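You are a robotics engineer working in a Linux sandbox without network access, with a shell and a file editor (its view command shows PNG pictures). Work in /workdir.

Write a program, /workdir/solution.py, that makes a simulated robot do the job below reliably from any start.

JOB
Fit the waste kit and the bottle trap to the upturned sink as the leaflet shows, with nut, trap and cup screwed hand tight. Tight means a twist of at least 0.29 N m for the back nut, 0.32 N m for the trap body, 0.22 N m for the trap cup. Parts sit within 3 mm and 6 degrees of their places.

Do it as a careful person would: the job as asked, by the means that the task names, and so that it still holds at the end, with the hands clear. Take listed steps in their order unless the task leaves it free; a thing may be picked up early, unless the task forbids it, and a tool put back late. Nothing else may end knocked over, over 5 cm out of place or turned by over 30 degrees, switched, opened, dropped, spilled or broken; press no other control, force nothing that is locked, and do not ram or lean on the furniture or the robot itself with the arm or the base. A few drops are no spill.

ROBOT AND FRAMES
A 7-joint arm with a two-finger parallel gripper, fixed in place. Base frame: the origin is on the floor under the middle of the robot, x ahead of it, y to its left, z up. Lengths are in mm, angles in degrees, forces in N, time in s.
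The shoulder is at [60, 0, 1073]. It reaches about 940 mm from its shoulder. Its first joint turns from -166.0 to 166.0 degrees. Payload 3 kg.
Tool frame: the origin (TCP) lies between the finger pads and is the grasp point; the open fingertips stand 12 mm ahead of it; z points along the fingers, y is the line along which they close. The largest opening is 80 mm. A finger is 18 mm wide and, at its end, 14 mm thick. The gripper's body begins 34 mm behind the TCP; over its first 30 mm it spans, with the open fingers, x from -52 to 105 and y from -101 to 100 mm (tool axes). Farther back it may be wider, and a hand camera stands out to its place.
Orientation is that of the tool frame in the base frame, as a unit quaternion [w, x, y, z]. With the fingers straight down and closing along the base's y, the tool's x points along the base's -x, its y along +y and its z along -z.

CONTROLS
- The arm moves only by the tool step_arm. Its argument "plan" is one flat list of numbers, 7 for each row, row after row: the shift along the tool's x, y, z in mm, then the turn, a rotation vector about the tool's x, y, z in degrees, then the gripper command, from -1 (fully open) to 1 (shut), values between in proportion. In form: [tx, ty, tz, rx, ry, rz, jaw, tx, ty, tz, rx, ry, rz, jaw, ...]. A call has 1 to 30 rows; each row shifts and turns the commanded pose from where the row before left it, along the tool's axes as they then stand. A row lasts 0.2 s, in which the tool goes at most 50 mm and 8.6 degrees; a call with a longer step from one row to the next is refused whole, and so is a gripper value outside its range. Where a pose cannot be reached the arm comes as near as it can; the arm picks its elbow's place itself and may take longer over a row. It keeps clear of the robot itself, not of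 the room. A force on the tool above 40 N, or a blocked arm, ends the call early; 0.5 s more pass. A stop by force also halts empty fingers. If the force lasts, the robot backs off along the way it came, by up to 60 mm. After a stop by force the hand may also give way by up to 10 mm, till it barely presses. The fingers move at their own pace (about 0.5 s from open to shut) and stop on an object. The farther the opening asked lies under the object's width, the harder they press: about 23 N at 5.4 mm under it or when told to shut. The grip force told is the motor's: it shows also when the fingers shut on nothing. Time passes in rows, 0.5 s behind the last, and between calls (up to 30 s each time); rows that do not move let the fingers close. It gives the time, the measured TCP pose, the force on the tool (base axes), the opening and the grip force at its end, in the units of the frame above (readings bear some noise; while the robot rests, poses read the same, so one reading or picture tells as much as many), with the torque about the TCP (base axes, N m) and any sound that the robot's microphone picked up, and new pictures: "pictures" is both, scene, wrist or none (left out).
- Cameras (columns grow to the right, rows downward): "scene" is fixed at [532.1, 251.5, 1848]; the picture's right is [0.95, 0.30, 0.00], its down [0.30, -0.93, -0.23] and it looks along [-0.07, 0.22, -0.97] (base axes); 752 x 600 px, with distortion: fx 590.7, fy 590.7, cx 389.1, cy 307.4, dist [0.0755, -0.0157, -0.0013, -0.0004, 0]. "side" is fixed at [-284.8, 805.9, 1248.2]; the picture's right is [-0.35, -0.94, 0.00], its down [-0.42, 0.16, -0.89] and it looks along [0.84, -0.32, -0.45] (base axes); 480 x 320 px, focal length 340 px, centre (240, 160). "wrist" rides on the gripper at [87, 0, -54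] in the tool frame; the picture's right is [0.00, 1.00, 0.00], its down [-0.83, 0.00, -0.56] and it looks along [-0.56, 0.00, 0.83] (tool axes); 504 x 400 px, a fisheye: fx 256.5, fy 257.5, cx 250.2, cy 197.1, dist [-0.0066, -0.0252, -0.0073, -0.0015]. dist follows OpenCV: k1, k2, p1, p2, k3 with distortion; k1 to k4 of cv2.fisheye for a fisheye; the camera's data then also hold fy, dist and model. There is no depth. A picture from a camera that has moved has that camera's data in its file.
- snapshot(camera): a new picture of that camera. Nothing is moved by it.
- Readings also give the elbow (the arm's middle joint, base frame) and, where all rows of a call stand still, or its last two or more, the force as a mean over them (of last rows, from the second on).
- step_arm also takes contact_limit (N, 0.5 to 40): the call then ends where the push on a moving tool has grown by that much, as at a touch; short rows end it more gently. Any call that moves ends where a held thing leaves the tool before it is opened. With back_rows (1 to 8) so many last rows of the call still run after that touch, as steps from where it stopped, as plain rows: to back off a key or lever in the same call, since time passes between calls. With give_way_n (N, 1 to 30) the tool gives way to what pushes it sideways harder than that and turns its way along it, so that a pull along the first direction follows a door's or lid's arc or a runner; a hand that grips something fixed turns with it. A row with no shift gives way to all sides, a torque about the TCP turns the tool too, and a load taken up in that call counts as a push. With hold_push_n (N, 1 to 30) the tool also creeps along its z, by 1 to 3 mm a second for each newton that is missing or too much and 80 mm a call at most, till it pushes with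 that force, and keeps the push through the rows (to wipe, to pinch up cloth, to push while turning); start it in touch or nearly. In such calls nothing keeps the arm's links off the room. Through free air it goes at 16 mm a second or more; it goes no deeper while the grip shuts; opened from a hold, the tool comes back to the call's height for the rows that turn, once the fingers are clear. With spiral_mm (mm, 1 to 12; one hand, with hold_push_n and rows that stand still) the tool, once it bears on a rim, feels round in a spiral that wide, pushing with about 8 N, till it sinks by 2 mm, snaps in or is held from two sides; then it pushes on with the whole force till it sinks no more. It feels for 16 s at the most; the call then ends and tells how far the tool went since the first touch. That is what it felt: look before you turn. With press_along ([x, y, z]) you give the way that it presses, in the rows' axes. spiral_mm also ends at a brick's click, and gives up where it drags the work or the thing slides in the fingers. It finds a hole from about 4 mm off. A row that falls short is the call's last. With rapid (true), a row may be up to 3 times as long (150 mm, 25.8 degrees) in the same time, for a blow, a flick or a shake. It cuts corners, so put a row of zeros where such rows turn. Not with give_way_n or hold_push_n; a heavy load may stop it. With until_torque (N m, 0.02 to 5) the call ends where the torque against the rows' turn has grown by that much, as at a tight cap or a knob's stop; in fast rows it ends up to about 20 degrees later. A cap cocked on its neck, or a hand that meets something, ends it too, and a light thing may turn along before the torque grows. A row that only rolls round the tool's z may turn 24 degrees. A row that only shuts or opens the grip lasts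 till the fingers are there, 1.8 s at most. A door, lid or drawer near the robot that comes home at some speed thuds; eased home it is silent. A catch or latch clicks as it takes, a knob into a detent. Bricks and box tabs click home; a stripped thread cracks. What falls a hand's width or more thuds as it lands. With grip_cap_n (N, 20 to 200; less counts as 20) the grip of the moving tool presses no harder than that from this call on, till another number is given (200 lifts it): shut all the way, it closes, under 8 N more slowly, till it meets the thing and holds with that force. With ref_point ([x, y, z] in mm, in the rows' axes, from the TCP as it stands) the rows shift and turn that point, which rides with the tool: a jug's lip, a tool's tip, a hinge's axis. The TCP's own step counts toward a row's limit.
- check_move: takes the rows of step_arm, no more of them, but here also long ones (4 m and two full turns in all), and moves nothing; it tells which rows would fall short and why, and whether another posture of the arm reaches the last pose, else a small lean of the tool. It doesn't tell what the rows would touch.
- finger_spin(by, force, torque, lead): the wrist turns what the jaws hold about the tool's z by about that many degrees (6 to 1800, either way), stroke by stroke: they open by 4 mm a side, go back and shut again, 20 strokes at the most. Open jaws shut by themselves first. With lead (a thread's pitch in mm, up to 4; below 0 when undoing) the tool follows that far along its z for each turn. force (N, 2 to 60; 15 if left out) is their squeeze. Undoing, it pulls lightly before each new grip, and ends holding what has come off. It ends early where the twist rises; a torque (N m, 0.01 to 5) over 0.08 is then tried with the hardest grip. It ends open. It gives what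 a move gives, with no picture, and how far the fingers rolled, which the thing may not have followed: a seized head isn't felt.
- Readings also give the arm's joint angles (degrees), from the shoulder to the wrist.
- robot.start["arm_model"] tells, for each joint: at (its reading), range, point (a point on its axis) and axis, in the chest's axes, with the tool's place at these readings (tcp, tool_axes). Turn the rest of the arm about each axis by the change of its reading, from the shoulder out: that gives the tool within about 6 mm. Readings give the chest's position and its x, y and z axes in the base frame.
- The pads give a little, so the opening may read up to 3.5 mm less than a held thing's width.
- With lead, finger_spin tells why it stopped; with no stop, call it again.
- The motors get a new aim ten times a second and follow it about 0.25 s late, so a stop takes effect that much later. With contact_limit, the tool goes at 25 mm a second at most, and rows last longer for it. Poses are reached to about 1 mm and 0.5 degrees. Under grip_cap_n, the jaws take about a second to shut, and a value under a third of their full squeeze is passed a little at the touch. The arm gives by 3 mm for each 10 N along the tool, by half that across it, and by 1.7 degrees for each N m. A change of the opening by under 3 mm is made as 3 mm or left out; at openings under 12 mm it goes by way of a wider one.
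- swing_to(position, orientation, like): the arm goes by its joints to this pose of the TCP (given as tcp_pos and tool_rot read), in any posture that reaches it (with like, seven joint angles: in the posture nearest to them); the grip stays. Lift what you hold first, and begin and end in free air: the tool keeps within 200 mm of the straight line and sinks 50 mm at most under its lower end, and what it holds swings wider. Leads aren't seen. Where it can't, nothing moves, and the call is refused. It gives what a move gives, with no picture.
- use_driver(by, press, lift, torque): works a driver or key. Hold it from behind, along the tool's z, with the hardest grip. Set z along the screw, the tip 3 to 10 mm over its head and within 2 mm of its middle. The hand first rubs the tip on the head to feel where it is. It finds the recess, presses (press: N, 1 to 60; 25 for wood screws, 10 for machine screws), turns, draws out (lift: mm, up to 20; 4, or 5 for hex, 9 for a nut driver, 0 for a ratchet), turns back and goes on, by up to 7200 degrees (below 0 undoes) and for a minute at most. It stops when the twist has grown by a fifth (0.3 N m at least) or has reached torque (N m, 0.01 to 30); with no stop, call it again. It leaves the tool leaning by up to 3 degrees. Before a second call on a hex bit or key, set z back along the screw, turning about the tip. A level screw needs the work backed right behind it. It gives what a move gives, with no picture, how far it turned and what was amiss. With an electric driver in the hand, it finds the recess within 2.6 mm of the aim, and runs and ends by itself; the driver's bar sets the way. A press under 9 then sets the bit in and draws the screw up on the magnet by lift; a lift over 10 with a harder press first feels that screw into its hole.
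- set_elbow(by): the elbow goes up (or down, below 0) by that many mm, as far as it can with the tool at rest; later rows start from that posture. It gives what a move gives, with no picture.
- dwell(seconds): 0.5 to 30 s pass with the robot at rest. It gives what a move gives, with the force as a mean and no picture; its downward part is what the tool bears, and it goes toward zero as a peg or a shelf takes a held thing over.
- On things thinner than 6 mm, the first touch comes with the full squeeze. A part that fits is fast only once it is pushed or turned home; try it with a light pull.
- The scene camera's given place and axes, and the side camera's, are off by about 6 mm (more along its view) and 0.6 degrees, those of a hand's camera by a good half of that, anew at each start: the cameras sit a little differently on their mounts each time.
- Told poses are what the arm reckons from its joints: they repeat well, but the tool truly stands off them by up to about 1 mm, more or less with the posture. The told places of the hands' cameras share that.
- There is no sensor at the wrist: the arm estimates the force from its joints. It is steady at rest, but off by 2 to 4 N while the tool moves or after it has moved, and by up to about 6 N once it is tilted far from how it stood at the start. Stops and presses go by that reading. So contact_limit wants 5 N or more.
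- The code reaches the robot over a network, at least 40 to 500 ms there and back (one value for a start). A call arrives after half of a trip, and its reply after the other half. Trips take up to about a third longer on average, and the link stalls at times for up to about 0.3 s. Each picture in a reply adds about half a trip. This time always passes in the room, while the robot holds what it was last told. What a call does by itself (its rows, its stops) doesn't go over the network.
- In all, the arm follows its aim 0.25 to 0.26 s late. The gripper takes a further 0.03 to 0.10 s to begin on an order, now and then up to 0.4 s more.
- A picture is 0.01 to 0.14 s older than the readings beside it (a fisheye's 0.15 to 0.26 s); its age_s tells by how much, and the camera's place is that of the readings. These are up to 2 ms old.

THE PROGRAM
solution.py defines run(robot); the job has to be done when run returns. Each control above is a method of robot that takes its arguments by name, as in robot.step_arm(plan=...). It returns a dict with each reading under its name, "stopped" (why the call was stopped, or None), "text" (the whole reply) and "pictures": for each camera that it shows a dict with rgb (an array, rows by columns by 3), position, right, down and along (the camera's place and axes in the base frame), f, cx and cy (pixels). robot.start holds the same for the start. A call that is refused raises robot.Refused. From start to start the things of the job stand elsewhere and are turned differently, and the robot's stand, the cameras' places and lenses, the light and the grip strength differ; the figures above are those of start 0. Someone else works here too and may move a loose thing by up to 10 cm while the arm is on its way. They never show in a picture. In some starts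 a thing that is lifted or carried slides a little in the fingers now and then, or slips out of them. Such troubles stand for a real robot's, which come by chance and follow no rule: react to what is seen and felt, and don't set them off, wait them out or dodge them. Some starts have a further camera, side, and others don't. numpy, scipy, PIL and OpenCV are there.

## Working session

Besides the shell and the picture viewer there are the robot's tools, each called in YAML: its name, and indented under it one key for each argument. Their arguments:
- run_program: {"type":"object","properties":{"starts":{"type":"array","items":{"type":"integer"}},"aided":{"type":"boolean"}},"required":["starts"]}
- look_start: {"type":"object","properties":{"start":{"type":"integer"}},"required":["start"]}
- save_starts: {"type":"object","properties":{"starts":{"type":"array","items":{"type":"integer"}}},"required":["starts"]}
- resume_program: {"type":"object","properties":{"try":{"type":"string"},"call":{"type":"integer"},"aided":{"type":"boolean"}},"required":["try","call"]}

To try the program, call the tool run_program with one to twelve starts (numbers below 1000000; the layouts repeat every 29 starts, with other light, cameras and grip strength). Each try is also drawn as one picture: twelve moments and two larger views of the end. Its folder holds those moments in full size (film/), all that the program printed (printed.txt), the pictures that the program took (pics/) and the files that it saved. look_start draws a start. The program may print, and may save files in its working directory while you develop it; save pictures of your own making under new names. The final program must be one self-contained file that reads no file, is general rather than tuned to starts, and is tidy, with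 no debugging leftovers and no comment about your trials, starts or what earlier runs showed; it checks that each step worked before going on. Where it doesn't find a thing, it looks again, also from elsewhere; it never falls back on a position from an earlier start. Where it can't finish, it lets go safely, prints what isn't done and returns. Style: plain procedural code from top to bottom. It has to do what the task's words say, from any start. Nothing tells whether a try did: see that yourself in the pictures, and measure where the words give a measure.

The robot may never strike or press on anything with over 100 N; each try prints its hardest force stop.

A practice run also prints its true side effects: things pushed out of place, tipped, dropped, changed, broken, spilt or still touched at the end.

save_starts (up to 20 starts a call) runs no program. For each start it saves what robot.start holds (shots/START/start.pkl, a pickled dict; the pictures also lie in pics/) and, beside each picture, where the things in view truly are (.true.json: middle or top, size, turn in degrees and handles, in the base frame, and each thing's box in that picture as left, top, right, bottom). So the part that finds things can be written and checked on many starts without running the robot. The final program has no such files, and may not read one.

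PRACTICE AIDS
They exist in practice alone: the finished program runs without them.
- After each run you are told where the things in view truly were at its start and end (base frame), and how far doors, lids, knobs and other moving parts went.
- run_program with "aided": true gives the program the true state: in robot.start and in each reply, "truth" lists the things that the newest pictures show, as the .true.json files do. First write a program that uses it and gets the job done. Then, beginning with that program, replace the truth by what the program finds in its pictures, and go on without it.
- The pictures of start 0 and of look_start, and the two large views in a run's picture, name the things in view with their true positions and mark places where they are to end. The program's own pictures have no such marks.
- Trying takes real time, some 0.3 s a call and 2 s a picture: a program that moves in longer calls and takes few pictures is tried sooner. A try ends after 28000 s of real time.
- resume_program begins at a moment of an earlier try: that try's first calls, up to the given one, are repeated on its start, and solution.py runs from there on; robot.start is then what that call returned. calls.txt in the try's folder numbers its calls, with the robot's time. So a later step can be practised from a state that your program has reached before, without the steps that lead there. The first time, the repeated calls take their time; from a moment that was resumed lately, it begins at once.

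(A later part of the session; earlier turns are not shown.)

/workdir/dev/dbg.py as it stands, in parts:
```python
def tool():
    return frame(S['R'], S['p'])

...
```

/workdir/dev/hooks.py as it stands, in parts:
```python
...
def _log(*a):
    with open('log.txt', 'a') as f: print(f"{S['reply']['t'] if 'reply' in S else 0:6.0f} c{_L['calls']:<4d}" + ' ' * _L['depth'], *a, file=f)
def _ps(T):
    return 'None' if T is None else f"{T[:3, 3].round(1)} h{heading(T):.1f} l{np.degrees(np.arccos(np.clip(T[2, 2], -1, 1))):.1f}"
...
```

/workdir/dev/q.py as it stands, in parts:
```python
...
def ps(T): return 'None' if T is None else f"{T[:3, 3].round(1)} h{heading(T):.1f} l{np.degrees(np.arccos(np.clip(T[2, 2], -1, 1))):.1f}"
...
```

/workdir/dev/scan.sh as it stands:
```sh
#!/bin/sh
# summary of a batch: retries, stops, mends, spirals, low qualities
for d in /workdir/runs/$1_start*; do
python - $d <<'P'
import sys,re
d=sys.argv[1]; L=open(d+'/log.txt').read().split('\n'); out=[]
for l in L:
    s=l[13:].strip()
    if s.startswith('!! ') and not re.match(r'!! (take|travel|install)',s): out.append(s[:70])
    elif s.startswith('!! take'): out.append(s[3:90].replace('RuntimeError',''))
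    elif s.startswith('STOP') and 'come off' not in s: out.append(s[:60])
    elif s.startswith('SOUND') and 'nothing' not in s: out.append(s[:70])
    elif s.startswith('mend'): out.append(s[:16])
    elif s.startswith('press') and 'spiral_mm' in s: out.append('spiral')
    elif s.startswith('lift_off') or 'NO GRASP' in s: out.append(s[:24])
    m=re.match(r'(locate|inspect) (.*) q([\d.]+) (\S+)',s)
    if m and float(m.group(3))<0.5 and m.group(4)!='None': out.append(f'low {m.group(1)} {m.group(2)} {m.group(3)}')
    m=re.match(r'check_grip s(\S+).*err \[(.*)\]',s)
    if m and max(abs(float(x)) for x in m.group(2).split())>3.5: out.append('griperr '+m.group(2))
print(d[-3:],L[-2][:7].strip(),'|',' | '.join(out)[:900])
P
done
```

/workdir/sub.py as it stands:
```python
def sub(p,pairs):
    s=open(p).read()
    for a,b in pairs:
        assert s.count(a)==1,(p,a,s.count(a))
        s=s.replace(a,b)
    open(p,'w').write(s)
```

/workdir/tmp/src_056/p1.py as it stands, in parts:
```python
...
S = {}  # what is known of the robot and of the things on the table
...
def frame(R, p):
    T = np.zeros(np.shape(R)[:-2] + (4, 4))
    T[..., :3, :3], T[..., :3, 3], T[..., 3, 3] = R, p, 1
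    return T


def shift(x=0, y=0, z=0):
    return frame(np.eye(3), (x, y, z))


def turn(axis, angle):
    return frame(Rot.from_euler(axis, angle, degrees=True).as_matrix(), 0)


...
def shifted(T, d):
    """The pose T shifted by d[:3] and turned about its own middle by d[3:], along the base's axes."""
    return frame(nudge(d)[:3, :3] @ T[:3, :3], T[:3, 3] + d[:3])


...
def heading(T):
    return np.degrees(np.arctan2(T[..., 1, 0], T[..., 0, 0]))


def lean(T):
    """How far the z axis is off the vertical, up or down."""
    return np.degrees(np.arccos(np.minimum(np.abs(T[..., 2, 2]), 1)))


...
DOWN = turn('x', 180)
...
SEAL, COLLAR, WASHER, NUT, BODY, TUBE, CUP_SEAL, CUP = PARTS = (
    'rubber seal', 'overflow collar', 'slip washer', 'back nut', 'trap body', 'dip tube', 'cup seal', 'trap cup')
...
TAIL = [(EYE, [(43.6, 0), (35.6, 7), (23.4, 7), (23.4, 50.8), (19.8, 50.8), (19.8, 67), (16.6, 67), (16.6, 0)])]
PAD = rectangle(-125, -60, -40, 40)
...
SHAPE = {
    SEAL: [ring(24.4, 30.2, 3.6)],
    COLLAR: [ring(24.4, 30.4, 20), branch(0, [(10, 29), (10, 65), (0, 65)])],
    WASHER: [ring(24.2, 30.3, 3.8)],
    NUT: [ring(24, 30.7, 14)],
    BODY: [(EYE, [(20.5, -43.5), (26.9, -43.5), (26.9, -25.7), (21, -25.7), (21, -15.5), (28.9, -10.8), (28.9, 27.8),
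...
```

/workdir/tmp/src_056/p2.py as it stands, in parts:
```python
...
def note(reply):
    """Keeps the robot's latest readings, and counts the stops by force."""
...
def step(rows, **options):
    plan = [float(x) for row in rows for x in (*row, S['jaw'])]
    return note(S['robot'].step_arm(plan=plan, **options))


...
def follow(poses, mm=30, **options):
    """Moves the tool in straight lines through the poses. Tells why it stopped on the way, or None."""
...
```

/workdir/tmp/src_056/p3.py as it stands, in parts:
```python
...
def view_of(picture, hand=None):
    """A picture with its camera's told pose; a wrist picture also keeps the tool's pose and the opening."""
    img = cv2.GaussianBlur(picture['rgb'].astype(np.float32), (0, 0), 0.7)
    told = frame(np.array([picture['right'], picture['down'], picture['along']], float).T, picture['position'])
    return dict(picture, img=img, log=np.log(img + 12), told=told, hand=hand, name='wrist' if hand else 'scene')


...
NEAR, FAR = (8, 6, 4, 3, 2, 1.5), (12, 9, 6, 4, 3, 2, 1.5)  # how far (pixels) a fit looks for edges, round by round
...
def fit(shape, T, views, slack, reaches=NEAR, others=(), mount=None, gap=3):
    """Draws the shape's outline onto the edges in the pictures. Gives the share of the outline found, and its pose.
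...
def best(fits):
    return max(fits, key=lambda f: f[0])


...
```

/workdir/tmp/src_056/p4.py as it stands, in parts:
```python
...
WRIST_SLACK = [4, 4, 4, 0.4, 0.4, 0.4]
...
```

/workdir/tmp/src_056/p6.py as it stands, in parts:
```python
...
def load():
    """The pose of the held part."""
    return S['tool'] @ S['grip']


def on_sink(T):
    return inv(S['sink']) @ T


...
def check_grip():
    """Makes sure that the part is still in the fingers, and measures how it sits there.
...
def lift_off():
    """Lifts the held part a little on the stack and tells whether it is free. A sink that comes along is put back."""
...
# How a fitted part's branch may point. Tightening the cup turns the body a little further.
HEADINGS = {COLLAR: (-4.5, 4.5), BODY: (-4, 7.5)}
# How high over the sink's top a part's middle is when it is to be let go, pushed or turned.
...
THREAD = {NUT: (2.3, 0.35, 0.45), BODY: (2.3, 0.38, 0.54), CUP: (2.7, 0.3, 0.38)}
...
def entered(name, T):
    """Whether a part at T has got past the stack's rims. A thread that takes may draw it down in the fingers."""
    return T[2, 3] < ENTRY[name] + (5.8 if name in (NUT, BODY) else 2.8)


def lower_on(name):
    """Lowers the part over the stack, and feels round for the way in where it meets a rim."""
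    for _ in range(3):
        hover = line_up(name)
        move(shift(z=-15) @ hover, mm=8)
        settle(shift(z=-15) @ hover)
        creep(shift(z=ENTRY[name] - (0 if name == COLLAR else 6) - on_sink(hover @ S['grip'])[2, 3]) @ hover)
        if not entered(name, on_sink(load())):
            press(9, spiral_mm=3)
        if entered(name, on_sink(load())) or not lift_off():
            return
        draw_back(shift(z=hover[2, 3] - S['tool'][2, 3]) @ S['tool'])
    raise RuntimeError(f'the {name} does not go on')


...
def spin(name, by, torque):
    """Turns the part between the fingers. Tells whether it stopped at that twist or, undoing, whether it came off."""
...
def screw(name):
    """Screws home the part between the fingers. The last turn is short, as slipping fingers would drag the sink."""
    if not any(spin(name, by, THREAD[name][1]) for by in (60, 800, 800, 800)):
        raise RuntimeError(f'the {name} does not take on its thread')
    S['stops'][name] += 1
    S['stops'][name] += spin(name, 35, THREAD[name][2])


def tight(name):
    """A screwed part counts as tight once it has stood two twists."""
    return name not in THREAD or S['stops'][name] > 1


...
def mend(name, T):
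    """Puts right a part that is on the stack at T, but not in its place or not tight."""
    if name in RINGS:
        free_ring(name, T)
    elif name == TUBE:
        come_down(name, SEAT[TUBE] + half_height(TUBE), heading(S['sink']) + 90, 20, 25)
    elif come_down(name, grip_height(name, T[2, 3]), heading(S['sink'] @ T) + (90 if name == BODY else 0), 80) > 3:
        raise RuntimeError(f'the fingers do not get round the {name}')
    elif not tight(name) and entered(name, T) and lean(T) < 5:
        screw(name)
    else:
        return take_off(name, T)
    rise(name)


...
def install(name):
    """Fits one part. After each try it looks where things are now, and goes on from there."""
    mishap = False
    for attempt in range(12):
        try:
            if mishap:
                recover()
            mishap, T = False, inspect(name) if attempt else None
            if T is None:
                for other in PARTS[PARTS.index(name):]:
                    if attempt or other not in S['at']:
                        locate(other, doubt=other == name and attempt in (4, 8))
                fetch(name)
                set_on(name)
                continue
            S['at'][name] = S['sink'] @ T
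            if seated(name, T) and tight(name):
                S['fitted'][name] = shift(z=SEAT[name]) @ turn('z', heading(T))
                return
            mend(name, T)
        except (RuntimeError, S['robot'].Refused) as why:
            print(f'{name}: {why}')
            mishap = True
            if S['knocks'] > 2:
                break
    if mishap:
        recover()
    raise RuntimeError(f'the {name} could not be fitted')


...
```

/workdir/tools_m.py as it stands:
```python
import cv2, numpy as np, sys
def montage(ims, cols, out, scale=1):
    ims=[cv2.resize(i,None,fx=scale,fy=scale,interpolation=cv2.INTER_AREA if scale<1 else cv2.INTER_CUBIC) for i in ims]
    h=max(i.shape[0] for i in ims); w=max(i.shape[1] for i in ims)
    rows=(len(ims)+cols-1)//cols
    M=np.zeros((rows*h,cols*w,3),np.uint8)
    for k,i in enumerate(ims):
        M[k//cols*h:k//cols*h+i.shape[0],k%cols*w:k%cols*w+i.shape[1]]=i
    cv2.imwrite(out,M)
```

View /workdir/tmp/a1.png

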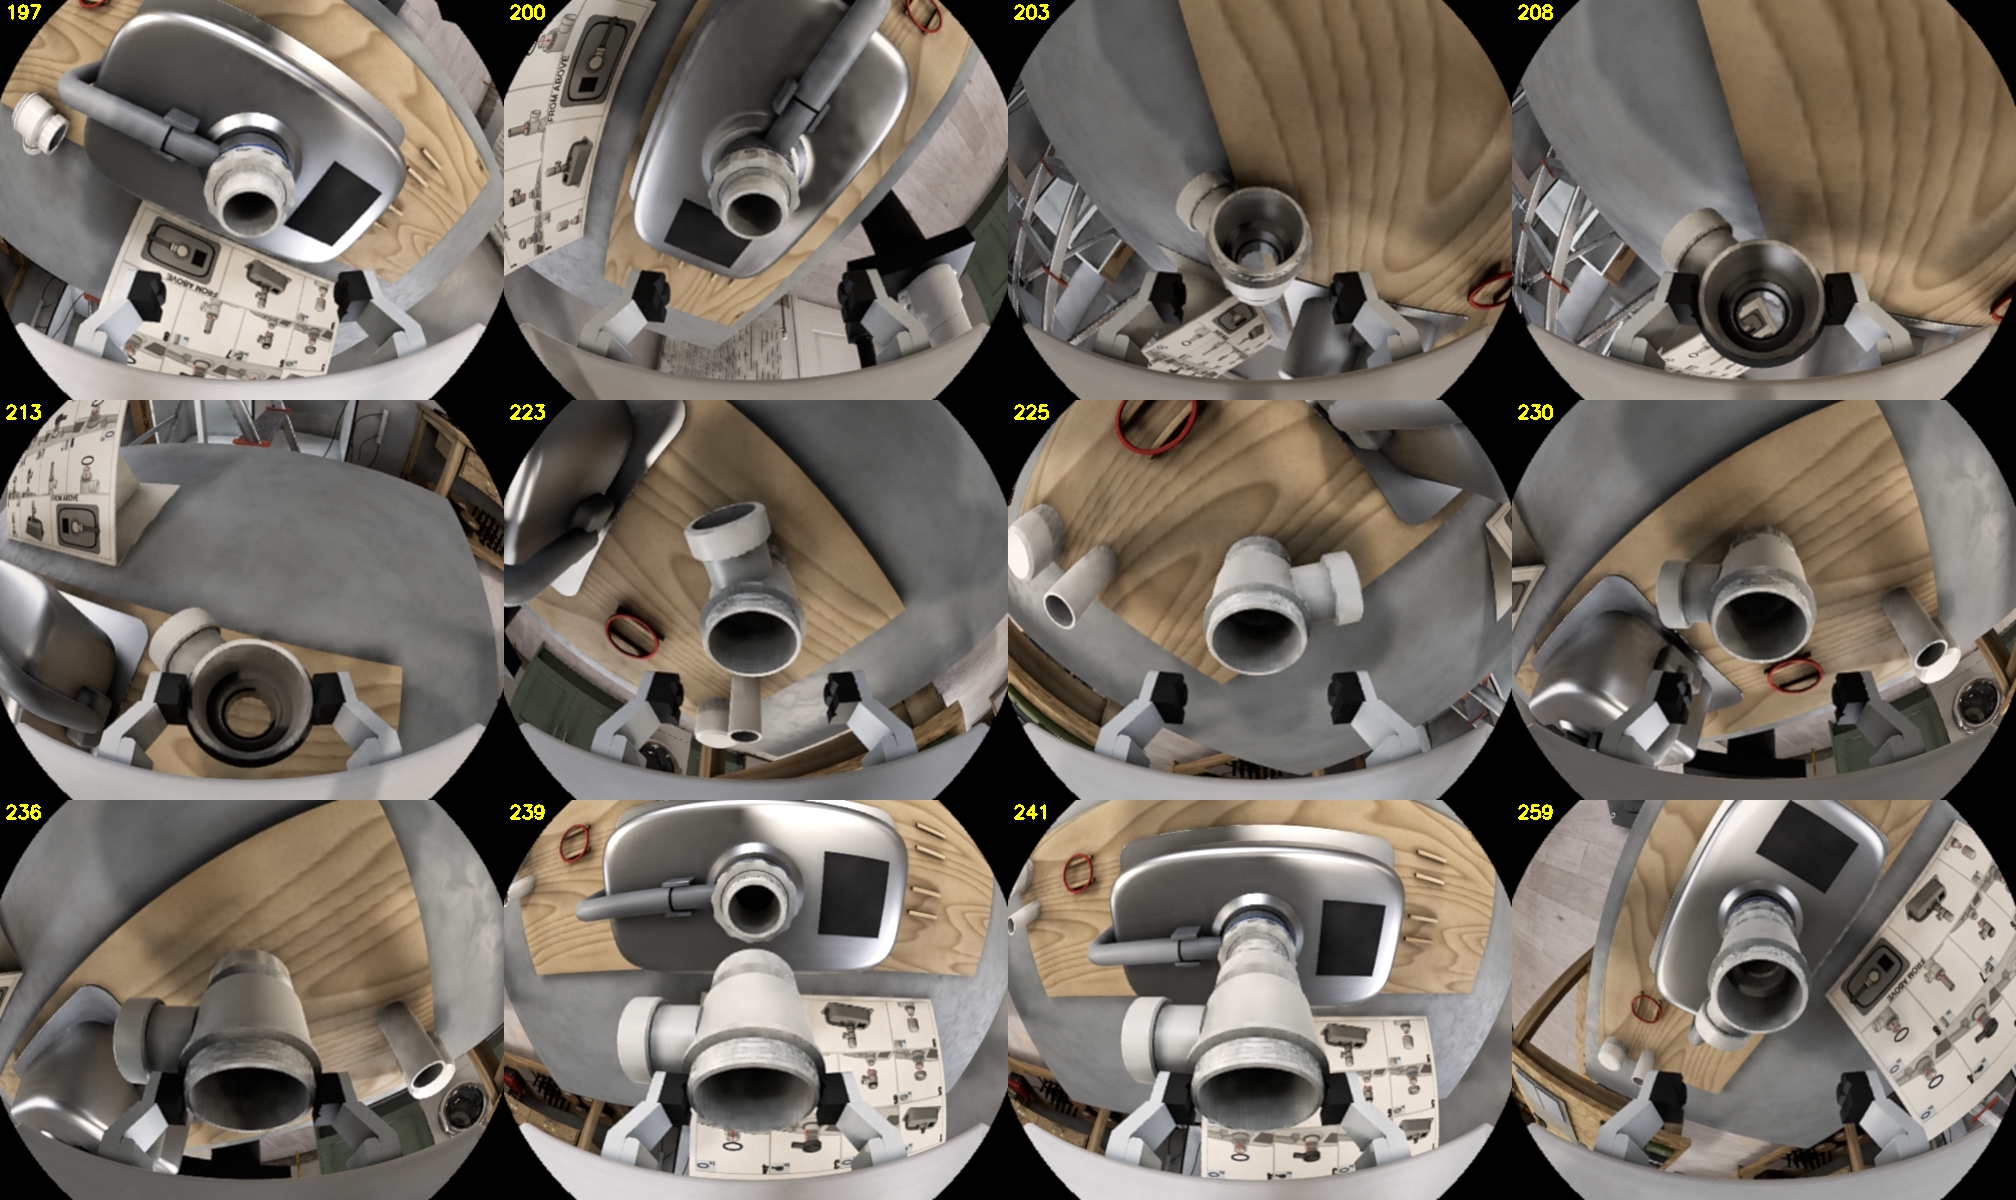

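```bash
cd /workdir && cat > tmp/a5.py <<'E'
exec(open('/workdir/dev/q.py').read())
def ld(run,n,opening=80):
    d=json.load(open(f'/workdir/runs/{run}/pics/{n:03d}_wrist.json')); d['rgb']=cv2.imread(f'/workdir/runs/{run}/pics/{n:03d}_wrist.png')[:,:,::-1].copy()
    C=frame(np.array([d['right'],d['down'],d['along']],float).T,d['position'])
    M=frame(np.array([[0,1,0],[-.829,0,-.559],[-.559,0,.829]]).T,[87,0,-54])
    return view_of(d,(C@inv(M),opening))
run='056_start293'
S['off']={'wrist':np.zeros(6)}; S['fitted']={}
S['sink']=shift(530.4,332.6,852)@turn('z',-45)
vs=[ld(run,n) for n in (8,12,16,19)]
print(fit(TAIL+PAD,S['sink'],vs,(3,3,.2,.01,.01,1),FAR,mount=WRIST_SLACK)); print(S['off'])
for n in (236,239,241):
    v=ld(run,n,52); tool=v['hand'][0]
    r=best(fit(SHAPE[BODY],tool@shift(z=45.5)@DOWN@turn('z',a),[v],(3,3,3,4,4,4),FAR) for a in (90,85,95,-90))
    print(n,round(r[0],2),ps(r[1]),'tool',ps(tool))
for g in ((259,261,263),(286,288,291),(312,314,318),(351,353,356)):
    vs=[ld(run,n) for n in g]
    r=best(fit(SHAPE[BODY],S['sink']@shift(z=94.5)@turn('z',a),vs,(3,3,3,1,1,4),FAR) for a in (-5,0,5))
    s=fit(TAIL[:1]+PAD,S['sink'],vs,(3,3,.1,.01,.01,1),others=[(SHAPE[BODY],r[1])])
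    print(g,round(r[0],2),ps(r[1]),ps(s[1]))
E
python tmp/a5.py
```

```text
(np.float64(0.8039950062421972), array([[  0.71,   0.71,   0.  , 530.86],
       [ -0.71,   0.71,  -0.  , 332.79],
       [ -0.  ,   0.  ,   1.  , 852.  ],
       [  0.  ,   0.  ,   0.  ,   1.  ]]))
{'wrist': array([ 0.55, -0.98, -0.83,  0.14,  0.04,  0.03])}
236 0.8 [776.4 155.4 819.6] h104.8 l0.0 tool [775.9 155.6 864.3] h14.9 l180.0
239 0.76 [563.7 366.  981.5] h-45.1 l0.0 tool [ 563.8  366.3 1026.3] h-135.0 l180.0
241 0.79 [531.1 333.4 981.6] h-46.0 l0.0 tool [ 531.3  333.3 1026.5] h-135.5 l180.0
(259, 261, 263) 0.69 [531.  333.  946.9] h-45.2 l0.2 [531.3 332.9 852. ] h-45.1 l0.0
(286, 288, 291) 0.64 [530.9 332.9 947.2] h-45.0 l0.2 [531.3 332.7 852. ] h-45.2 l0.0
(312, 314, 318) 0.63 [531.2 332.8 946.4] h-45.2 l0.1 [531.5 332.6 852. ] h-45.1 l0.0
(351, 353, 356) 0.39 [531.6 332.8 948.1] h-50.4 l0.3 [531.7 332.9 852. ] h-45.1 l0.0
```

```bash
cd /workdir && cp solution.py tmp/final_056.py && cat > solution.py <<'E'
def show(tag, r):
    t = {x['name']: x for x in r.get('truth') or []}
    print(tag, r['tcp_pos'], r['joint angles'][6], r['gripper_width'], r['wrist_force'], r['torque'], t.get('trap body'), flush=True)
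def run(robot):
    print(robot.start['text'][:900])
    show('start', robot.start)
    r = robot.step_arm(plan=[0, 0, 0, 0, 0, 0, 1], pictures='both'); show('look', r)
E
grep -n "" runs/056_start293/calls.txt | sed -n '198,214p;288,302p' | tr '\n' ';'; echo; grep -n "finger_spin" -B5 runs/054_start264/calls.txt | tr '\n' ';'
```

```text
198:198 565.3 s step_arm;199:199 566.2 s step_arm;200:200 569.1 s step_arm;201:201 570.0 s step_arm;202:202 572.6 s step_arm;203:203 573.5 s step_arm;204:204 575.3 s step_arm;205:205 576.4 s step_arm;206:206 582.3 s finger_spin;207:207 583.2 s step_arm;208:208 586.6 s step_arm;209:209 636.4 s finger_spin;210:210 637.3 s step_arm;211:211 640.7 s step_arm;212:212 656.9 s finger_spin;213:213 669.1 s finger_spin;214:214 670.4 s step_arm;288:288 827.2 s step_arm;289:289 828.1 s step_arm;290:290 829.0 s step_arm;291:291 831.5 s step_arm;292:292 832.7 s step_arm;293:293 838.6 s finger_spin;294:294 839.5 s step_arm;295:295 843.0 s step_arm;296:296 894.0 s finger_spin;297:297 895.4 s step_arm;298:298 899.0 s step_arm;299:299 914.9 s finger_spin;300:300 926.4 s finger_spin;301:301 927.8 s step_arm;302:302 929.4 s step_arm;
162-162 385.9 s step_arm;163-163 386.7 s step_arm;164-164 387.5 s step_arm;165-165 389.9 s step_arm;166-166 391.1 s step_arm;167:167 396.9 s finger_spin;168-168 398.2 s step_arm;169-169 401.6 s step_arm;170:170 452.8 s finger_spin;171-171 453.6 s step_arm;172-172 457.0 s step_arm;173:173 498.0 s finger_spin;174-174 499.3 s step_arm;175-175 502.7 s step_arm;176:176 515.0 s finger_spin;--;222-222 639.5 s step_arm;223-223 641.9 s step_arm;224-224 642.8 s step_arm;225-225 644.6 s step_arm;226-226 646.0 s step_arm;227:227 651.8 s finger_spin;228-228 652.6 s step_arm;229-229 656.0 s step_arm;230:230 707.6 s finger_spin;231-231 708.5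 s step_arm;232-232 711.9 s step_arm;233:233 728.3 s finger_spin;234:234 740.3 s finger_spin;--;309-309 894.0 s step_arm;310-310 894.8 s step_arm;311-311 895.6 s step_arm;312-312 898.3 s step_arm;313-313 899.5 s step_arm;314:314 905.3 s finger_spin;315-315 906.3 s step_arm;316-316 909.7 s step_arm;317:317 962.2 s finger_spin;318-318 963.0 s step_arm;319-319 966.4 s step_arm;320:320 982.7 s finger_spin;321:321 994.7 s finger_spin;
```

resume_program:
  try: "runs/056_start293"
  call: 205
  aided: true

```text
start 293: the program ran to its end; ended at 578 s after 1 calls; force stops 0; side effects: ws trap is still touched; picture: runs/057_start293/film.png
truly, at the start (base frame, mm): rubber seal middle [290.0, 446.0, 762.0], turned -45.0 degrees; overflow collar middle [240.0, 636.0, 762.0], turned 0.0 degrees; slip washer middle [360.0, 516.0, 762.0], turned -45.0 degrees; dip tube middle [768.0, 14.0, 789.0], turned 63.0 degrees; cup seal middle [651.0, 85.0, 762.0], turned -45.0 degrees; back nut middle [160.0, 490.0, 759.0], turned -2.0 degrees; trap body middle [811.0, 222.0, 776.0], turned 30.0 degrees; trap cup middle [730.0, -58.0, 777.0], turned 29.0 degrees
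truly, at the end (base frame, mm): rubber seal middle [530.0, 332.0, 861.0], turned 11.0 degrees; overflow collar middle [543.0, 319.0, 873.0], turned -45.0 degrees; slip washer middle [529.0, 332.0, 885.0], turned 25.0 degrees; dip tube middle [768.0, 14.0, 789.0], turned 63.0 degrees; cup seal middle [651.0, 85.0, 762.0], turned -45.0 degrees; back nut middle [530.0, 333.0, 894.0], turned -101.0 degrees; trap body middle [540.0, 320.0, 953.0], turned -51.0 degrees; trap cup middle [730.0, -58.0, 777.0], turned 29.0 degrees; upturned sink middle [533.0, 330.0, 835.0], turned -45.0 degrees; sink kit board middle [509.0, 311.0, 750.0], turned -45.0 degrees; sink leaflet middle [641.0, 617.0, 873.0], turned -47.0 degrees
t: 576.4
tcp_pos: [530.0, 332.2, 999.7]
tool_rot: [0.0, -0.383, 0.924, 0.002]
wrist_force: [-1.5, -2.5, 1.9]
torque: [0.09, -0.09, -0.02]
gripper_width: 53.1
grasp_force: 23.2
joint angles: [35.1, 9.0, 0.1, 118.0, 0.2, 52.9, -9.9]
elbow: [166.7, 76.1, 1372.2]
joints allow a turn about the tool's z of: [130.0, -200.0]
chest position: [-0.1, 0.1, 1073.1]
chest axes: [[1.0, 0.0, 0.0], [0.0, 1.0, 0.0], [0.0, 0.0, 1.0]]
stopped in row 2: the force on the tool changed by as much as was asked; the commanded pose now lies on the row's line, as far along as the tool got
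start [530.0, 332.2, 999.7] -9.9 53.1 [-1.5, -2.5, 1.9] [0.09, -0.09, -0.02] {'name': 'trap body', 'centre': [540.0, 320.0, 953.0], 'size': [92.0, 61.0, 87.0], 'yaw': -51.0, 'tilt': 0, 'foot_top_z': [910.0, 997.0]}
look [530.0, 332.2, 999.7] -9.9 53.1 [-1.4, -2.5, 1.6] [0.09, -0.1, -0.01] {'name': 'trap body', 'centre': [540.0, 320.0, 953.0], 'size': [92.0, 61.0, 87.0], 'yaw': -51.0, 'tilt': 0, 'foot_top_z': [910.0, 997.0]}
```

```bash
cd /workdir && cat src/p1.py src/p2.py src/p3.py src/p4.py src/p5.py src/p6.py > solution.py && cat >> solution.py <<'E'
np.set_printoptions(suppress=True, precision=1)
def ps(T): return f"{T[:3, 3].round(1)} h{heading(T):.1f} l{lean(T):.1f}"
def show(tag):
    r = step([np.zeros(6)] * 2, pictures='both')
    t = {x['name']: x for x in r.get('truth') or []}
    print(tag, ps(S['tool']), r['gripper_width'], r['wrist_force'], r['torque'], [(t[n]['centre'], t[n]['yaw'], t[n]['tilt']) for n in ('trap body', 'upturned sink') if n in t], flush=True)
def run(robot):
    S.update(robot=robot, jaw=1, knocks=0, fixtures=[], held=BODY, at={}, fitted={}, offered=set())
    note(robot.start)
    S['off'] = {'wrist': np.array([0.55, -0.98, -0.83, 0.14, 0.04, 0.03])}
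    S['sink'] = shift(531.3, 332.9, 852) @ turn('z', -45.1)
    S['grip'] = inv(shift(531.3, 333.3, 1026.5) @ turn('z', -135.5) @ DOWN) @ shift(531.1, 333.4, 981.6) @ turn('z', -46)
    show('start')
    print(ps(on_sink(load()))); print(check_grip()[1], ps(on_sink(load())))
    for i in range(5):
        print(follow([shift(z=3) @ S['tool']], mm=4, contact_limit=12)); show('up')
E
```

```text
(no output)
```

resume_program:
  try: "runs/056_start293"
  call: 205
  aided: true

```text
start 293: the program ran to its end; ended at 591 s after 12 calls; force stops 0; side effects: ws trap is still touched; picture: runs/058_start293/film.png
truly, at the start (base frame, mm): rubber seal middle [290.0, 446.0, 762.0], turned -45.0 degrees; overflow collar middle [240.0, 636.0, 762.0], turned 0.0 degrees; slip washer middle [360.0, 516.0, 762.0], turned -45.0 degrees; dip tube middle [768.0, 14.0, 789.0], turned 63.0 degrees; cup seal middle [651.0, 85.0, 762.0], turned -45.0 degrees; back nut middle [160.0, 490.0, 759.0], turned -2.0 degrees; trap body middle [811.0, 222.0, 776.0], turned 30.0 degrees; trap cup middle [730.0, -58.0, 777.0], turned 29.0 degrees
truly, at the end (base frame, mm): rubber seal middle [530.0, 332.0, 861.0], turned 11.0 degrees; overflow collar middle [543.0, 319.0, 873.0], turned -45.0 degrees; slip washer middle [529.0, 332.0, 885.0], turned 25.0 degrees; dip tube middle [768.0, 14.0, 789.0], turned 63.0 degrees; cup seal middle [651.0, 85.0, 762.0], turned -45.0 degrees; back nut middle [530.0, 333.0, 894.0], turned -101.0 degrees; trap body middle [540.0, 320.0, 968.0], turned -51.0 degrees; trap cup middle [730.0, -58.0, 777.0], turned 29.0 degrees; upturned sink middle [533.0, 330.0, 835.0], turned -45.0 degrees; sink kit board middle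 [509.0, 311.0, 750.0], turned -45.0 degrees; sink leaflet middle [641.0, 617.0, 873.0], turned -47.0 degrees
start [530.  332.2 999.7] h-135.0 l0.2 53.1 [-1.3, -2.6, 1.6] [0.09, -0.1, 0.0] [([540.0, 320.0, 953.0], -51.0, 0), ([533.0, 330.0, 835.0], -45.0, 0)]
[ -0.7  -1.4 102.8] h-0.4 l0.2
0.6714697406340058 [ -0.6  -0.4 102.2] h-4.9 l0.4
None
up [ 530.   332.3 1002.4] h-135.4 l0.2 53.1 [-1.9, -2.6, -0.7] [0.13, -0.3, -0.13] [([540.0, 320.0, 956.0], -51.0, 0), ([533.0, 330.0, 835.0], -45.0, 0)]
None
up [ 529.9  332.2 1005.6] h-135.4 l0.2 53.1 [-1.6, -3.2, -0.9] [0.27, -0.31, -0.22] [([540.0, 320.0, 959.0], -51.0, 0), ([533.0, 330.0, 835.0], -45.0, 0)]
None
up [ 529.9  332.1 1008.1] h-135.4 l0.2 53.1 [-1.7, -2.8, -0.7] [0.2, -0.36, -0.16] [([540.0, 320.0, 962.0], -51.0, 0), ([533.0, 330.0, 835.0], -45.0, 0)]
None
up [ 530.1  332.  1011. ] h-135.4 l0.2 53.1 [-1.5, -2.1, -1.0] [0.21, -0.21, -0.09] [([540.0, 320.0, 965.0], -51.0, 0), ([533.0, 330.0, 835.0], -45.0, 0)]
None
up [ 530.   331.9 1014.6] h-135.4 l0.2 53.1 [-1.2, -3.5, -2.2] [0.34, -0.05, -0.14] [([540.0, 320.0, 968.0], -51.0, 0), ([533.0, 330.0, 835.0], -45.0, 0)]
```

```bash
cd /workdir && python - <<'E'
from sub import sub
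sub('src/p6.py',[("""        if entered(name, on_sink(load())) or not lift_off():
            return
""","""        askew = False
        if name == BODY:  # its thread stops at the heading at which it takes, so it must not have turned in the fingers
            check_grip()
            askew = abs(heading(on_sink(load()))) > 2.5
        if (entered(name, on_sink(load())) and not askew) or not lift_off():
            return
"""),
("""    S['stops'][name] += 1
    S['stops'][name] += spin(name, 35, THREAD[name][2])
""","""    firmer = THREAD[name][2] + 0.05 * S['stops'][name]
    S['stops'][name] += 1 + spin(name, 35, firmer)
"""),
('''def tight(name):
    """A screwed part counts as tight once it has stood two twists."""
    return name not in THREAD or S['stops'][name] > 1
''','''def tight(name, T):
    """A screwed part at T counts as tight once it has stood two twists; a body short of its heading needs three."""
    return name not in THREAD or S['stops'][name] >= (3 if name == BODY and heading(T) > 4 else 2)
'''),
("elif not tight(name) and","elif not tight(name, T) and"),
("and tight(name):","and tight(name, T):"),
("BODY: (-4, 7.5)","BODY: (-3.7, 7.5)"),
])
E
cat > tmp/x20.py <<'E'
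# injection: the body is lowered with a wrong heading (first time large, second time just inside the limit)
_line_up = line_up
_inj = {'n': 0}
def line_up(name):
    hover = _line_up(name)
    if name == BODY:
        k = int(S['sink'][0, 3] + S['sink'][1, 3]) % 2
        a = [(-6, 7)[k], 2.0, 2.0, 0, 0, 0, 0, 0, 0, 0, 0, 0][_inj['n']]; _inj['n'] += 1
        hover = shifted(hover, np.r_[0, 0, 0, 0, 0, a]); _log('INJECT heading', a)
    return hover
_cg = check_grip
def check_grip():
    r = _cg()
    if S['held'] == BODY and norm(on_sink(load())[:2, 3]) < 5: _log('   body on sink', _ps(on_sink(load())))
    return r
E
./mk.sh dev tmp/x20.py
```

```text
1617 solution.py
```

run_program:
  starts: [257,233,240,298,299,300]
  aided: true

```text
start 257: the program ran to its end; ended at 1072 s after 354 calls; force stops 0; side effects: none; picture: runs/059_start257/film.png
truly, at the start (base frame, mm): rubber seal middle [219.0, 587.0, 762.0], turned -45.0 degrees; overflow collar middle [222.0, 792.0, 762.0], turned -108.0 degrees; slip washer middle [290.0, 658.0, 762.0], turned -45.0 degrees; dip tube middle [803.0, 226.0, 789.0], turned 11.0 degrees; cup seal middle [580.0, 226.0, 762.0], turned -45.0 degrees; back nut middle [103.0, 631.0, 759.0], turned -107.0 degrees; trap body middle [757.0, 303.0, 780.0], turned 143.0 degrees; trap cup middle [409.0, 264.0, 777.0], turned -99.0 degrees; upturned sink middle [462.0, 471.0, 835.0], turned -45.0 degrees
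truly, at the end (base frame, mm): rubber seal middle [454.0, 472.0, 861.0], turned 19.0 degrees; overflow collar middle [467.0, 459.0, 873.0], turned -44.0 degrees; dip tube middle [454.0, 472.0, 974.0], turned 138.0 degrees; cup seal middle [454.0, 472.0, 980.0], turned 24.0 degrees; back nut middle [454.0, 472.0, 894.0], turned -174.0 degrees; trap body middle [466.0, 461.0, 946.0], turned -43.0 degrees; trap cup middle [454.0, 472.0, 1007.0], turned -40.0 degrees

start 233: the program ran to its end; ended at 1099 s after 370 calls; force stops 0; side effects: none; picture: runs/059_start233/film.png
truly, at the start (base frame, mm): rubber seal middle [219.0, 587.0, 762.0], turned -45.0 degrees; overflow collar middle [236.0, 767.0, 762.0], turned -157.0 degrees; slip washer middle [290.0, 658.0, 762.0], turned -45.0 degrees; dip tube middle [691.0, 149.0, 789.0], turned -145.0 degrees; cup seal middle [580.0, 227.0, 762.0], turned -45.0 degrees; back nut middle [357.0, 755.0, 759.0], turned -141.0 degrees; trap body middle [736.0, 361.0, 779.0], turned -169.0 degrees; trap cup middle [655.0, 67.0, 777.0], turned -157.0 degrees; upturned sink middle [462.0, 472.0, 835.0], turned -45.0 degrees; sink kit board middle [438.0, 453.0, 750.0], turned -45.0 degrees
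truly, at the end (base frame, mm): rubber seal middle [458.0, 474.0, 861.0], turned 15.0 degrees; overflow collar middle [471.0, 461.0, 873.0], turned -45.0 degrees; slip washer middle [459.0, 472.0, 885.0], turned -159.0 degrees; dip tube middle [459.0, 473.0, 974.0], turned -26.0 degrees; cup seal middle [458.0, 473.0, 980.0], turned 13.0 degrees; back nut middle [459.0, 473.0, 894.0], turned -116.0 degrees; trap body middle [470.0, 462.0, 946.0], turned -43.0 degrees; trap cup middle [459.0, 473.0, 1007.0], turned -41.0 degrees

start 240: the program ran to its end; ended at 1322 s after 411 calls; force stops 0; side effects: none; picture: runs/059_start240/film.png
truly, at the start (base frame, mm): rubber seal middle [290.0, 516.0, 762.0], turned -45.0 degrees; overflow collar middle [210.0, 567.0, 762.0], turned 50.0 degrees; slip washer middle [360.0, 587.0, 762.0], turned -45.0 degrees; dip tube middle [835.0, 355.0, 756.0], turned 133.0 degrees; cup seal middle [650.0, 156.0, 762.0], turned -45.0 degrees; back nut middle [257.0, 426.0, 759.0], turned 119.0 degrees; trap body middle [816.0, 223.0, 780.0], turned 103.0 degrees; trap cup middle [742.0, 36.0, 777.0], turned 114.0 degrees; upturned sink middle [533.0, 401.0, 835.0], turned -45.0 degrees; sink kit board middle [509.0, 382.0, 750.0], turned -45.0 degrees
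truly, at the end (base frame, mm): rubber seal middle [526.0, 404.0, 861.0], turned 15.0 degrees; overflow collar middle [540.0, 391.0, 873.0], turned -45.0 degrees; slip washer middle [527.0, 403.0, 885.0], turned 15.0 degrees; dip tube middle [527.0, 404.0, 974.0], turned -72.0 degrees; cup seal middle [527.0, 404.0, 980.0], turned 179.0 degrees; back nut middle [527.0, 404.0, 894.0], turned -129.0 degrees; trap body middle [539.0, 393.0, 946.0], turned -42.0 degrees; trap cup middle [527.0, 404.0, 1007.0], turned -124.0 degrees

start 298: the program ran to its end; ended at 1122 s after 374 calls; force stops 0; side effects: none; picture: runs/059_start298/film.png
truly, at the start (base frame, mm): rubber seal middle [290.0, 516.0, 762.0], turned -45.0 degrees; overflow collar middle [211.0, 567.0, 762.0], turned 50.0 degrees; slip washer middle [361.0, 587.0, 762.0], turned -45.0 degrees; dip tube middle [835.0, 355.0, 756.0], turned 133.0 degrees; cup seal middle [651.0, 156.0, 762.0], turned -45.0 degrees; back nut middle [257.0, 426.0, 759.0], turned 119.0 degrees; trap body middle [816.0, 223.0, 780.0], turned 103.0 degrees; trap cup middle [742.0, 36.0, 777.0], turned 114.0 degrees; upturned sink middle [533.0, 401.0, 835.0], turned -45.0 degrees; sink kit board middle [509.0, 382.0, 750.0], turned -45.0 degrees
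truly, at the end (base frame, mm): rubber seal middle [528.0, 402.0, 861.0], turned 22.0 degrees; overflow collar middle [540.0, 388.0, 873.0], turned -45.0 degrees; slip washer middle [527.0, 401.0, 885.0], turned 16.0 degrees; dip tube middle [527.0, 401.0, 974.0], turned 109.0 degrees; cup seal middle [527.0, 401.0, 980.0], turned -14.0 degrees; back nut middle [527.0, 401.0, 894.0], turned 81.0 degrees; trap body middle [539.0, 391.0, 946.0], turned -43.0 degrees; trap cup middle [527.0, 401.0, 1007.0], turned -124.0 degrees

start 299: the program ran to its end; ended at 1026 s after 358 calls; force stops 0; side effects: none; picture: runs/059_start299/film.png
truly, at the start (base frame, mm): rubber seal middle [255.0, 693.0, 762.0], turned -45.0 degrees; overflow collar middle [165.0, 651.0, 762.0], turned -17.0 degrees; slip washer middle [325.0, 764.0, 762.0], turned -45.0 degrees; dip tube middle [701.0, 347.0, 789.0], turned 4.0 degrees; cup seal middle [615.0, 332.0, 762.0], turned -45.0 degrees; back nut middle [128.0, 779.0, 759.0], turned 157.0 degrees; trap body middle [664.0, 247.0, 780.0], turned 25.0 degrees; trap cup middle [746.0, 187.0, 773.0], turned -126.0 degrees; upturned sink middle [497.0, 577.0, 835.0], turned -45.0 degrees
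truly, at the end (base frame, mm): rubber seal middle [492.0, 576.0, 861.0], turned 11.0 degrees; overflow collar middle [504.0, 564.0, 873.0], turned -46.0 degrees; slip washer middle [492.0, 576.0, 885.0], turned 13.0 degrees; dip tube middle [493.0, 577.0, 974.0], turned -33.0 degrees; cup seal middle [493.0, 577.0, 980.0], turned 12.0 degrees; back nut middle [492.0, 577.0, 894.0], turned -151.0 degrees; trap body middle [504.0, 566.0, 946.0], turned -44.0 degrees; trap cup middle [492.0, 577.0, 1007.0], turned -68.0 degrees

start 300: the program ran to its end; ended at 1443 s after 487 calls; force stops 0; side effects: none; picture: runs/059_start300/film.png
truly, at the start (base frame, mm): rubber seal middle [184.0, 622.0, 762.0], turned -45.0 degrees; overflow collar middle [89.0, 597.0, 762.0], turned -40.0 degrees; slip washer middle [255.0, 693.0, 762.0], turned -45.0 degrees; dip tube middle [598.0, 351.0, 789.0], turned -31.0 degrees; cup seal middle [544.0, 262.0, 762.0], turned -45.0 degrees; back nut middle [261.0, 851.0, 759.0], turned 72.0 degrees; trap body middle [744.0, 388.0, 771.0], turned -141.0 degrees; trap cup middle [568.0, 104.0, 777.0], turned -59.0 degrees
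truly, at the end (base frame, mm): rubber seal middle [422.0, 508.0, 861.0], turned -166.0 degrees; overflow collar middle [436.0, 496.0, 873.0], turned -46.0 degrees; slip washer middle [422.0, 509.0, 885.0], turned -165.0 degrees; cup seal middle [423.0, 509.0, 980.0], turned 15.0 degrees; back nut middle [423.0, 509.0, 894.0], turned -39.0 degrees; trap body middle [435.0, 498.0, 946.0], turned -43.0 degrees; trap cup middle [423.0, 509.0, 1007.0], turned -61.0 degrees
```

```bash
cd /workdir; dev/scan.sh 059; for s in 257 233 240 298 299 300; do echo "== $s"; grep -E "INJECT|body on sink|lift_off|spin \('trap body|inspect trap body" runs/059_start$s/log.txt | cut -c14-150; done; grep "inspect dip tube" runs/059_start300/log.txt | cut -c14-150
```

```text
233 1099 | lift_off True TRUE [461.
240 1322 | mend back nut v4 | lift_off True TRUE [529. | mend trap body v | mend cup seal v9
257 1072 | mend rubber seal | griperr  0.9 -1.9 -4.7 | lift_off True TRUE [457.
298 1122 | lift_off True TRUE [530.
299 1026 | mend slip washer | lift_off True TRUE [495.
300 1443 | griperr  2.6  3.8 -0.3 | griperr  2.9  4.  -1.  | lift_off True TRUE [427. | mend overflow co | mend slip washer | lift_off True TRUE [424. | mend trap body v
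== 257
    body on sink [ -0.   -0.3 129.9] h-0.1 l0.2
 INJECT heading -6
    body on sink [  0.    0.1 101.1] h-6.4 l0.2
 lift_off True TRUE [457.0, 471.0, 835.0] y-45.0 t0 v65
    body on sink [  0.1  -0.3 130. ] h-0.2 l0.3
 INJECT heading 2.0
    body on sink [ -0.3   0.5 101. ] h2.3 l0.2
 spin ('trap body', 60, 0.38) False ['fingers rolled: 60.0'] [  0.   -0.5 147.3] w68.5 j[ 41.  15.  10. 110.  -4.  54.  66.] v68
 spin ('trap body', 800, 0.38) False ['fingers rolled: 800.0'] [  0.9  -0.9 141.3] w67.7 j[ 26.  17.  26. 110. -10.  54. -36.] v68
 spin ('trap body', 800, 0.38) True ['fingers rolled: 177.0'] [  0.2  -1.1 140.6] w67.7 j[ 33.  16.  18. 110.  -7.  54.  32.] v68
 spin ('trap body', 35, 0.54) True ['fingers rolled: 1.0'] [ -0.1  -1.4 140.6] w66.6 j[ 34.  16.  17. 110.  -7.  54.  39.] v68
 inspect trap body q0.7 [-0.1  0.1 95. ] h3.6 l0.2 TRUE [466.0, 462.0, 946.0] y-41.0 t0 v71
== 233
    body on sink [  0.1  -0.  130.9] h-0.3 l0.2
 INJECT heading 7
    body on sink [  0.1   0.4 101. ] h6.8 l0.4
 lift_off True TRUE [461.0, 471.0, 835.0] y-45.0 t0 v69
    body on sink [ -0.2   0.4 130.4] h-0.3 l0.2
 INJECT heading 2.0
    body on sink [  0.    0.6 100.8] h1.8 l0.4
 spin ('trap body', 60, 0.38) False ['fingers rolled: 60.0'] [  1.2   0.4 147. ] w68.4 j[ 46.  16.   4. 108.  -1.  55.  64.] v72
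 spin ('trap body', 800, 0.38) False ['fingers rolled: 800.0'] [  0.3  -0.3 141.7] w68.0 j[ 28.  18.  24. 109.  -9.  54. -34.] v72
 spin ('trap body', 800, 0.38) True ['fingers rolled: 191.0'] [  0.2   0.  140.4] w67.6 j[ 37.  17.  14. 109.  -6.  54.  53.] v72
 spin ('trap body', 35, 0.54) True ['fingers rolled: 1.0'] [ -0.   -0.3 140.4] w66.5 j[ 38.  17.  13. 109.  -5.  54.  62.] v72
 inspect trap body q0.66 [-0.1  0.1 95. ] h2.2 l0.5 TRUE [471.0, 462.0, 946.0] y-43.0 t0 v75
== 240
    body on sink [ -0.8  -0.9 130.5] h-0.2 l0.5
 INJECT heading 7
    body on sink [ -0.2  -0.2 100.7] h6.9 l0.3
 lift_off True TRUE [529.0, 401.0, 835.0] y-45.0 t0 v68
    body on sink [ -0.2   0.8 129.6] h-3.9 l0.7
    body on sink [ -0.4  -0.1 131. ] h0.2 l0.5
 INJECT heading 2.0
    body on sink [  0.1   0.6 100.8] h2.0 l0.3
 spin ('trap body', 60, 0.38) False ['fingers rolled: 60.0'] [  1.1  -0.3 148. ] w68.2 j[ 40.  16.   0. 109.   0.  56.  50.] v73
 spin ('trap body', 800, 0.38) False ['fingers rolled: 800.0'] [  0.1   0.3 143.9] w67.6 j[ 23.  17.  20. 109.  -8.  54. -34.] v73
 spin ('trap body', 800, 0.38) True ['fingers rolled: 177.0'] [  0.   -0.5 142.4] w67.6 j[ 30.  16.  11. 109.  -5.  55.  43.] v73
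 spin ('trap body', 35, 0.54) True ['fingers rolled: 7.0'] [ -0.2  -0.6 142.4] w67.2 j[ 32.  16.  10. 109.  -4.  54.  54.] v73
 inspect trap body q0.72 [-0.1  0.2 94.8] h6.0 l0.3 TRUE [539.0, 394.0, 947.0] y-39.0 t0 v76
  spin ('trap body', 60, 0.38) True ['fingers rolled: 1.0'] [ -0.1   0.  140.6] w67.6 j[ 26.  17.  16. 109.  -5.  55.   5.] v76
  spin ('trap body', 35, 0.64) False ['fingers rolled: 35.0'] [ -0.4   0.  140.5] w67.4 j[ 30.  17.  12. 109.  -4.  55.  39.] v76
 inspect trap body q0.71 [-0.1  0.1 95.1] h3.4 l0.3 TRUE [539.0, 393.0, 946.0] y-42.0 t0 v79
== 298
    body on sink [ -0.4  -0.2 130.2] h0.0 l0.0
 INJECT heading -6
    body on sink [ -0.3   0.1 100.8] h-6.2 l0.2
 lift_off True TRUE [530.0, 400.0, 835.0] y-45.0 t0 v65
    body on sink [  0.5   0.3 130.5] h0.2 l0.1
 INJECT heading 2.0
    body on sink [ -0.5   0.1 100.5] h1.8 l0.2
 spin ('trap body', 60, 0.38) False ['fingers rolled: 60.0'] [  0.4  -0.1 146.7] w68.2 j[ 32.  15.   9. 110.  -4.  53.  56.] v68
 spin ('trap body', 800, 0.38) False ['fingers rolled: 800.0'] [ -0.1  -1.5 141.2] w67.9 j[ 20.  16.  22. 111.  -9.  53. -36.] v68
 spin ('trap body', 800, 0.38) True ['fingers rolled: 178.0'] [ -0.4  -1.3 139.7] w67.5 j[ 29.  16.  13. 110.  -6.  53.  45.] v68
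 spin ('trap body', 35, 0.54) True ['fingers rolled: 1.0'] [ -0.4  -1.2 139.7] w66.7 j[ 30.  16.  12. 110.  -6.  53.  52.] v68
 inspect trap body q0.68 [-0.2 -0.1 94.9] h2.5 l0.4 TRUE [538.0, 391.0, 946.0] y-43.0 t0 v71
== 299
    body on sink [ -1.   -0.2 130. ] h-0.5 l0.3
 INJECT heading -6
    body on sink [  0.2   0.1 101.1] h-6.3 l0.1
 lift_off True TRUE [495.0, 576.0, 835.0] y-45.0 t0 v65
    body on sink [ -0.1  -0.2 130.9] h-0.2 l0.1
 INJECT heading 2.0
    body on sink [ -0.3   0.2 101.1] h1.8 l0.3
 spin ('trap body', 60, 0.38) False ['fingers rolled: 60.0'] [ -0.3  -0.3 146.3] w68.2 j[50. 35.  4. 79. -3. 66. 64.] v68
 spin ('trap body', 800, 0.38) False ['fingers rolled: 800.0'] [ -0.3  -0.7 141.8] w67.8 j[ 36.  38.  23.  78. -14.  68. -34.] v68
 spin ('trap body', 800, 0.38) True ['fingers rolled: 185.0'] [ -0.   -0.5 139.9] w67.2 j[45. 36. 11. 79. -6. 66. 37.] v68
 spin ('trap body', 35, 0.54) True ['fingers rolled: 18.0'] [ -0.1  -0.6 140. ] w67.6 j[48. 36.  6. 79. -4. 66. 63.] v68
 inspect trap body q0.64 [-0.1  0.3 94.7] h2.3 l0.4 TRUE [504.0, 567.0, 946.0] y-43.0 t0 v71
== 300
   lift_off True TRUE [427.0, 507.0, 835.0] y-45.0 t0 v36
    body on sink [ -0.    0.5 131.2] h-0.4 l0.1
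 INJECT heading 7
    body on sink [ -0.5  -0.  101.1] h6.7 l0.2
 lift_off True TRUE [424.0, 506.0, 835.0] y-45.0 t0 v93
    body on sink [ -0.1   0.3 130.6] h-0.2 l0.2
 INJECT heading 2.0
    body on sink [ -0.4   0.3 101.2] h1.8 l0.3
 spin ('trap body', 60, 0.38) False ['fingers rolled: 60.0'] [  0.4  -0.5 146. ] w68.4 j[ 44.  18.  12. 106.  -5.  56.  70.] v96
 spin ('trap body', 800, 0.38) False ['fingers rolled: 800.0'] [ -0.6  -0.6 141.6] w66.4 j[ 29.  20.  28. 106. -12.  57. -35.] v96
 spin ('trap body', 800, 0.38) True ['fingers rolled: 178.0'] [ -0.5  -0.6 139.8] w67.6 j[ 37.  19.  19. 107.  -8.  56.  35.] v96
 spin ('trap body', 35, 0.54) False ['fingers rolled: 35.0'] [ -0.7  -0.8 139.8] w67.2 j[ 42.  18.  14. 107.  -6.  56.  74.] v96
 inspect trap body q0.62 [-0.2  0.  94.7] h5.2 l0.3 TRUE [435.0, 498.0, 947.0] y-40.0 t0 v99
  spin ('trap body', 60, 0.38) True ['fingers rolled: 1.0'] [ -0.9   0.  140.3] w67.6 j[ 36.  19.  20. 107.  -8.  56.  21.] v99
  spin ('trap body', 35, 0.5900000000000001) False ['fingers rolled: 35.0'] [ -0.9  -0.2 140.2] w67.2 j[ 40.  18.  16. 107.  -6.  56.  55
 inspect trap body q0.64 [-0.   0.2 94.6] h2.2 l0.5 TRUE [434.0, 497.0, 946.0] y-43.0 t0 v102
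 inspect dip tube q0.53 [ -0.1  -0.6 122.5] h-0.0 l1.7 TRUE [423.0, 508.0, 974.0] y-59.0 t0 v114
```

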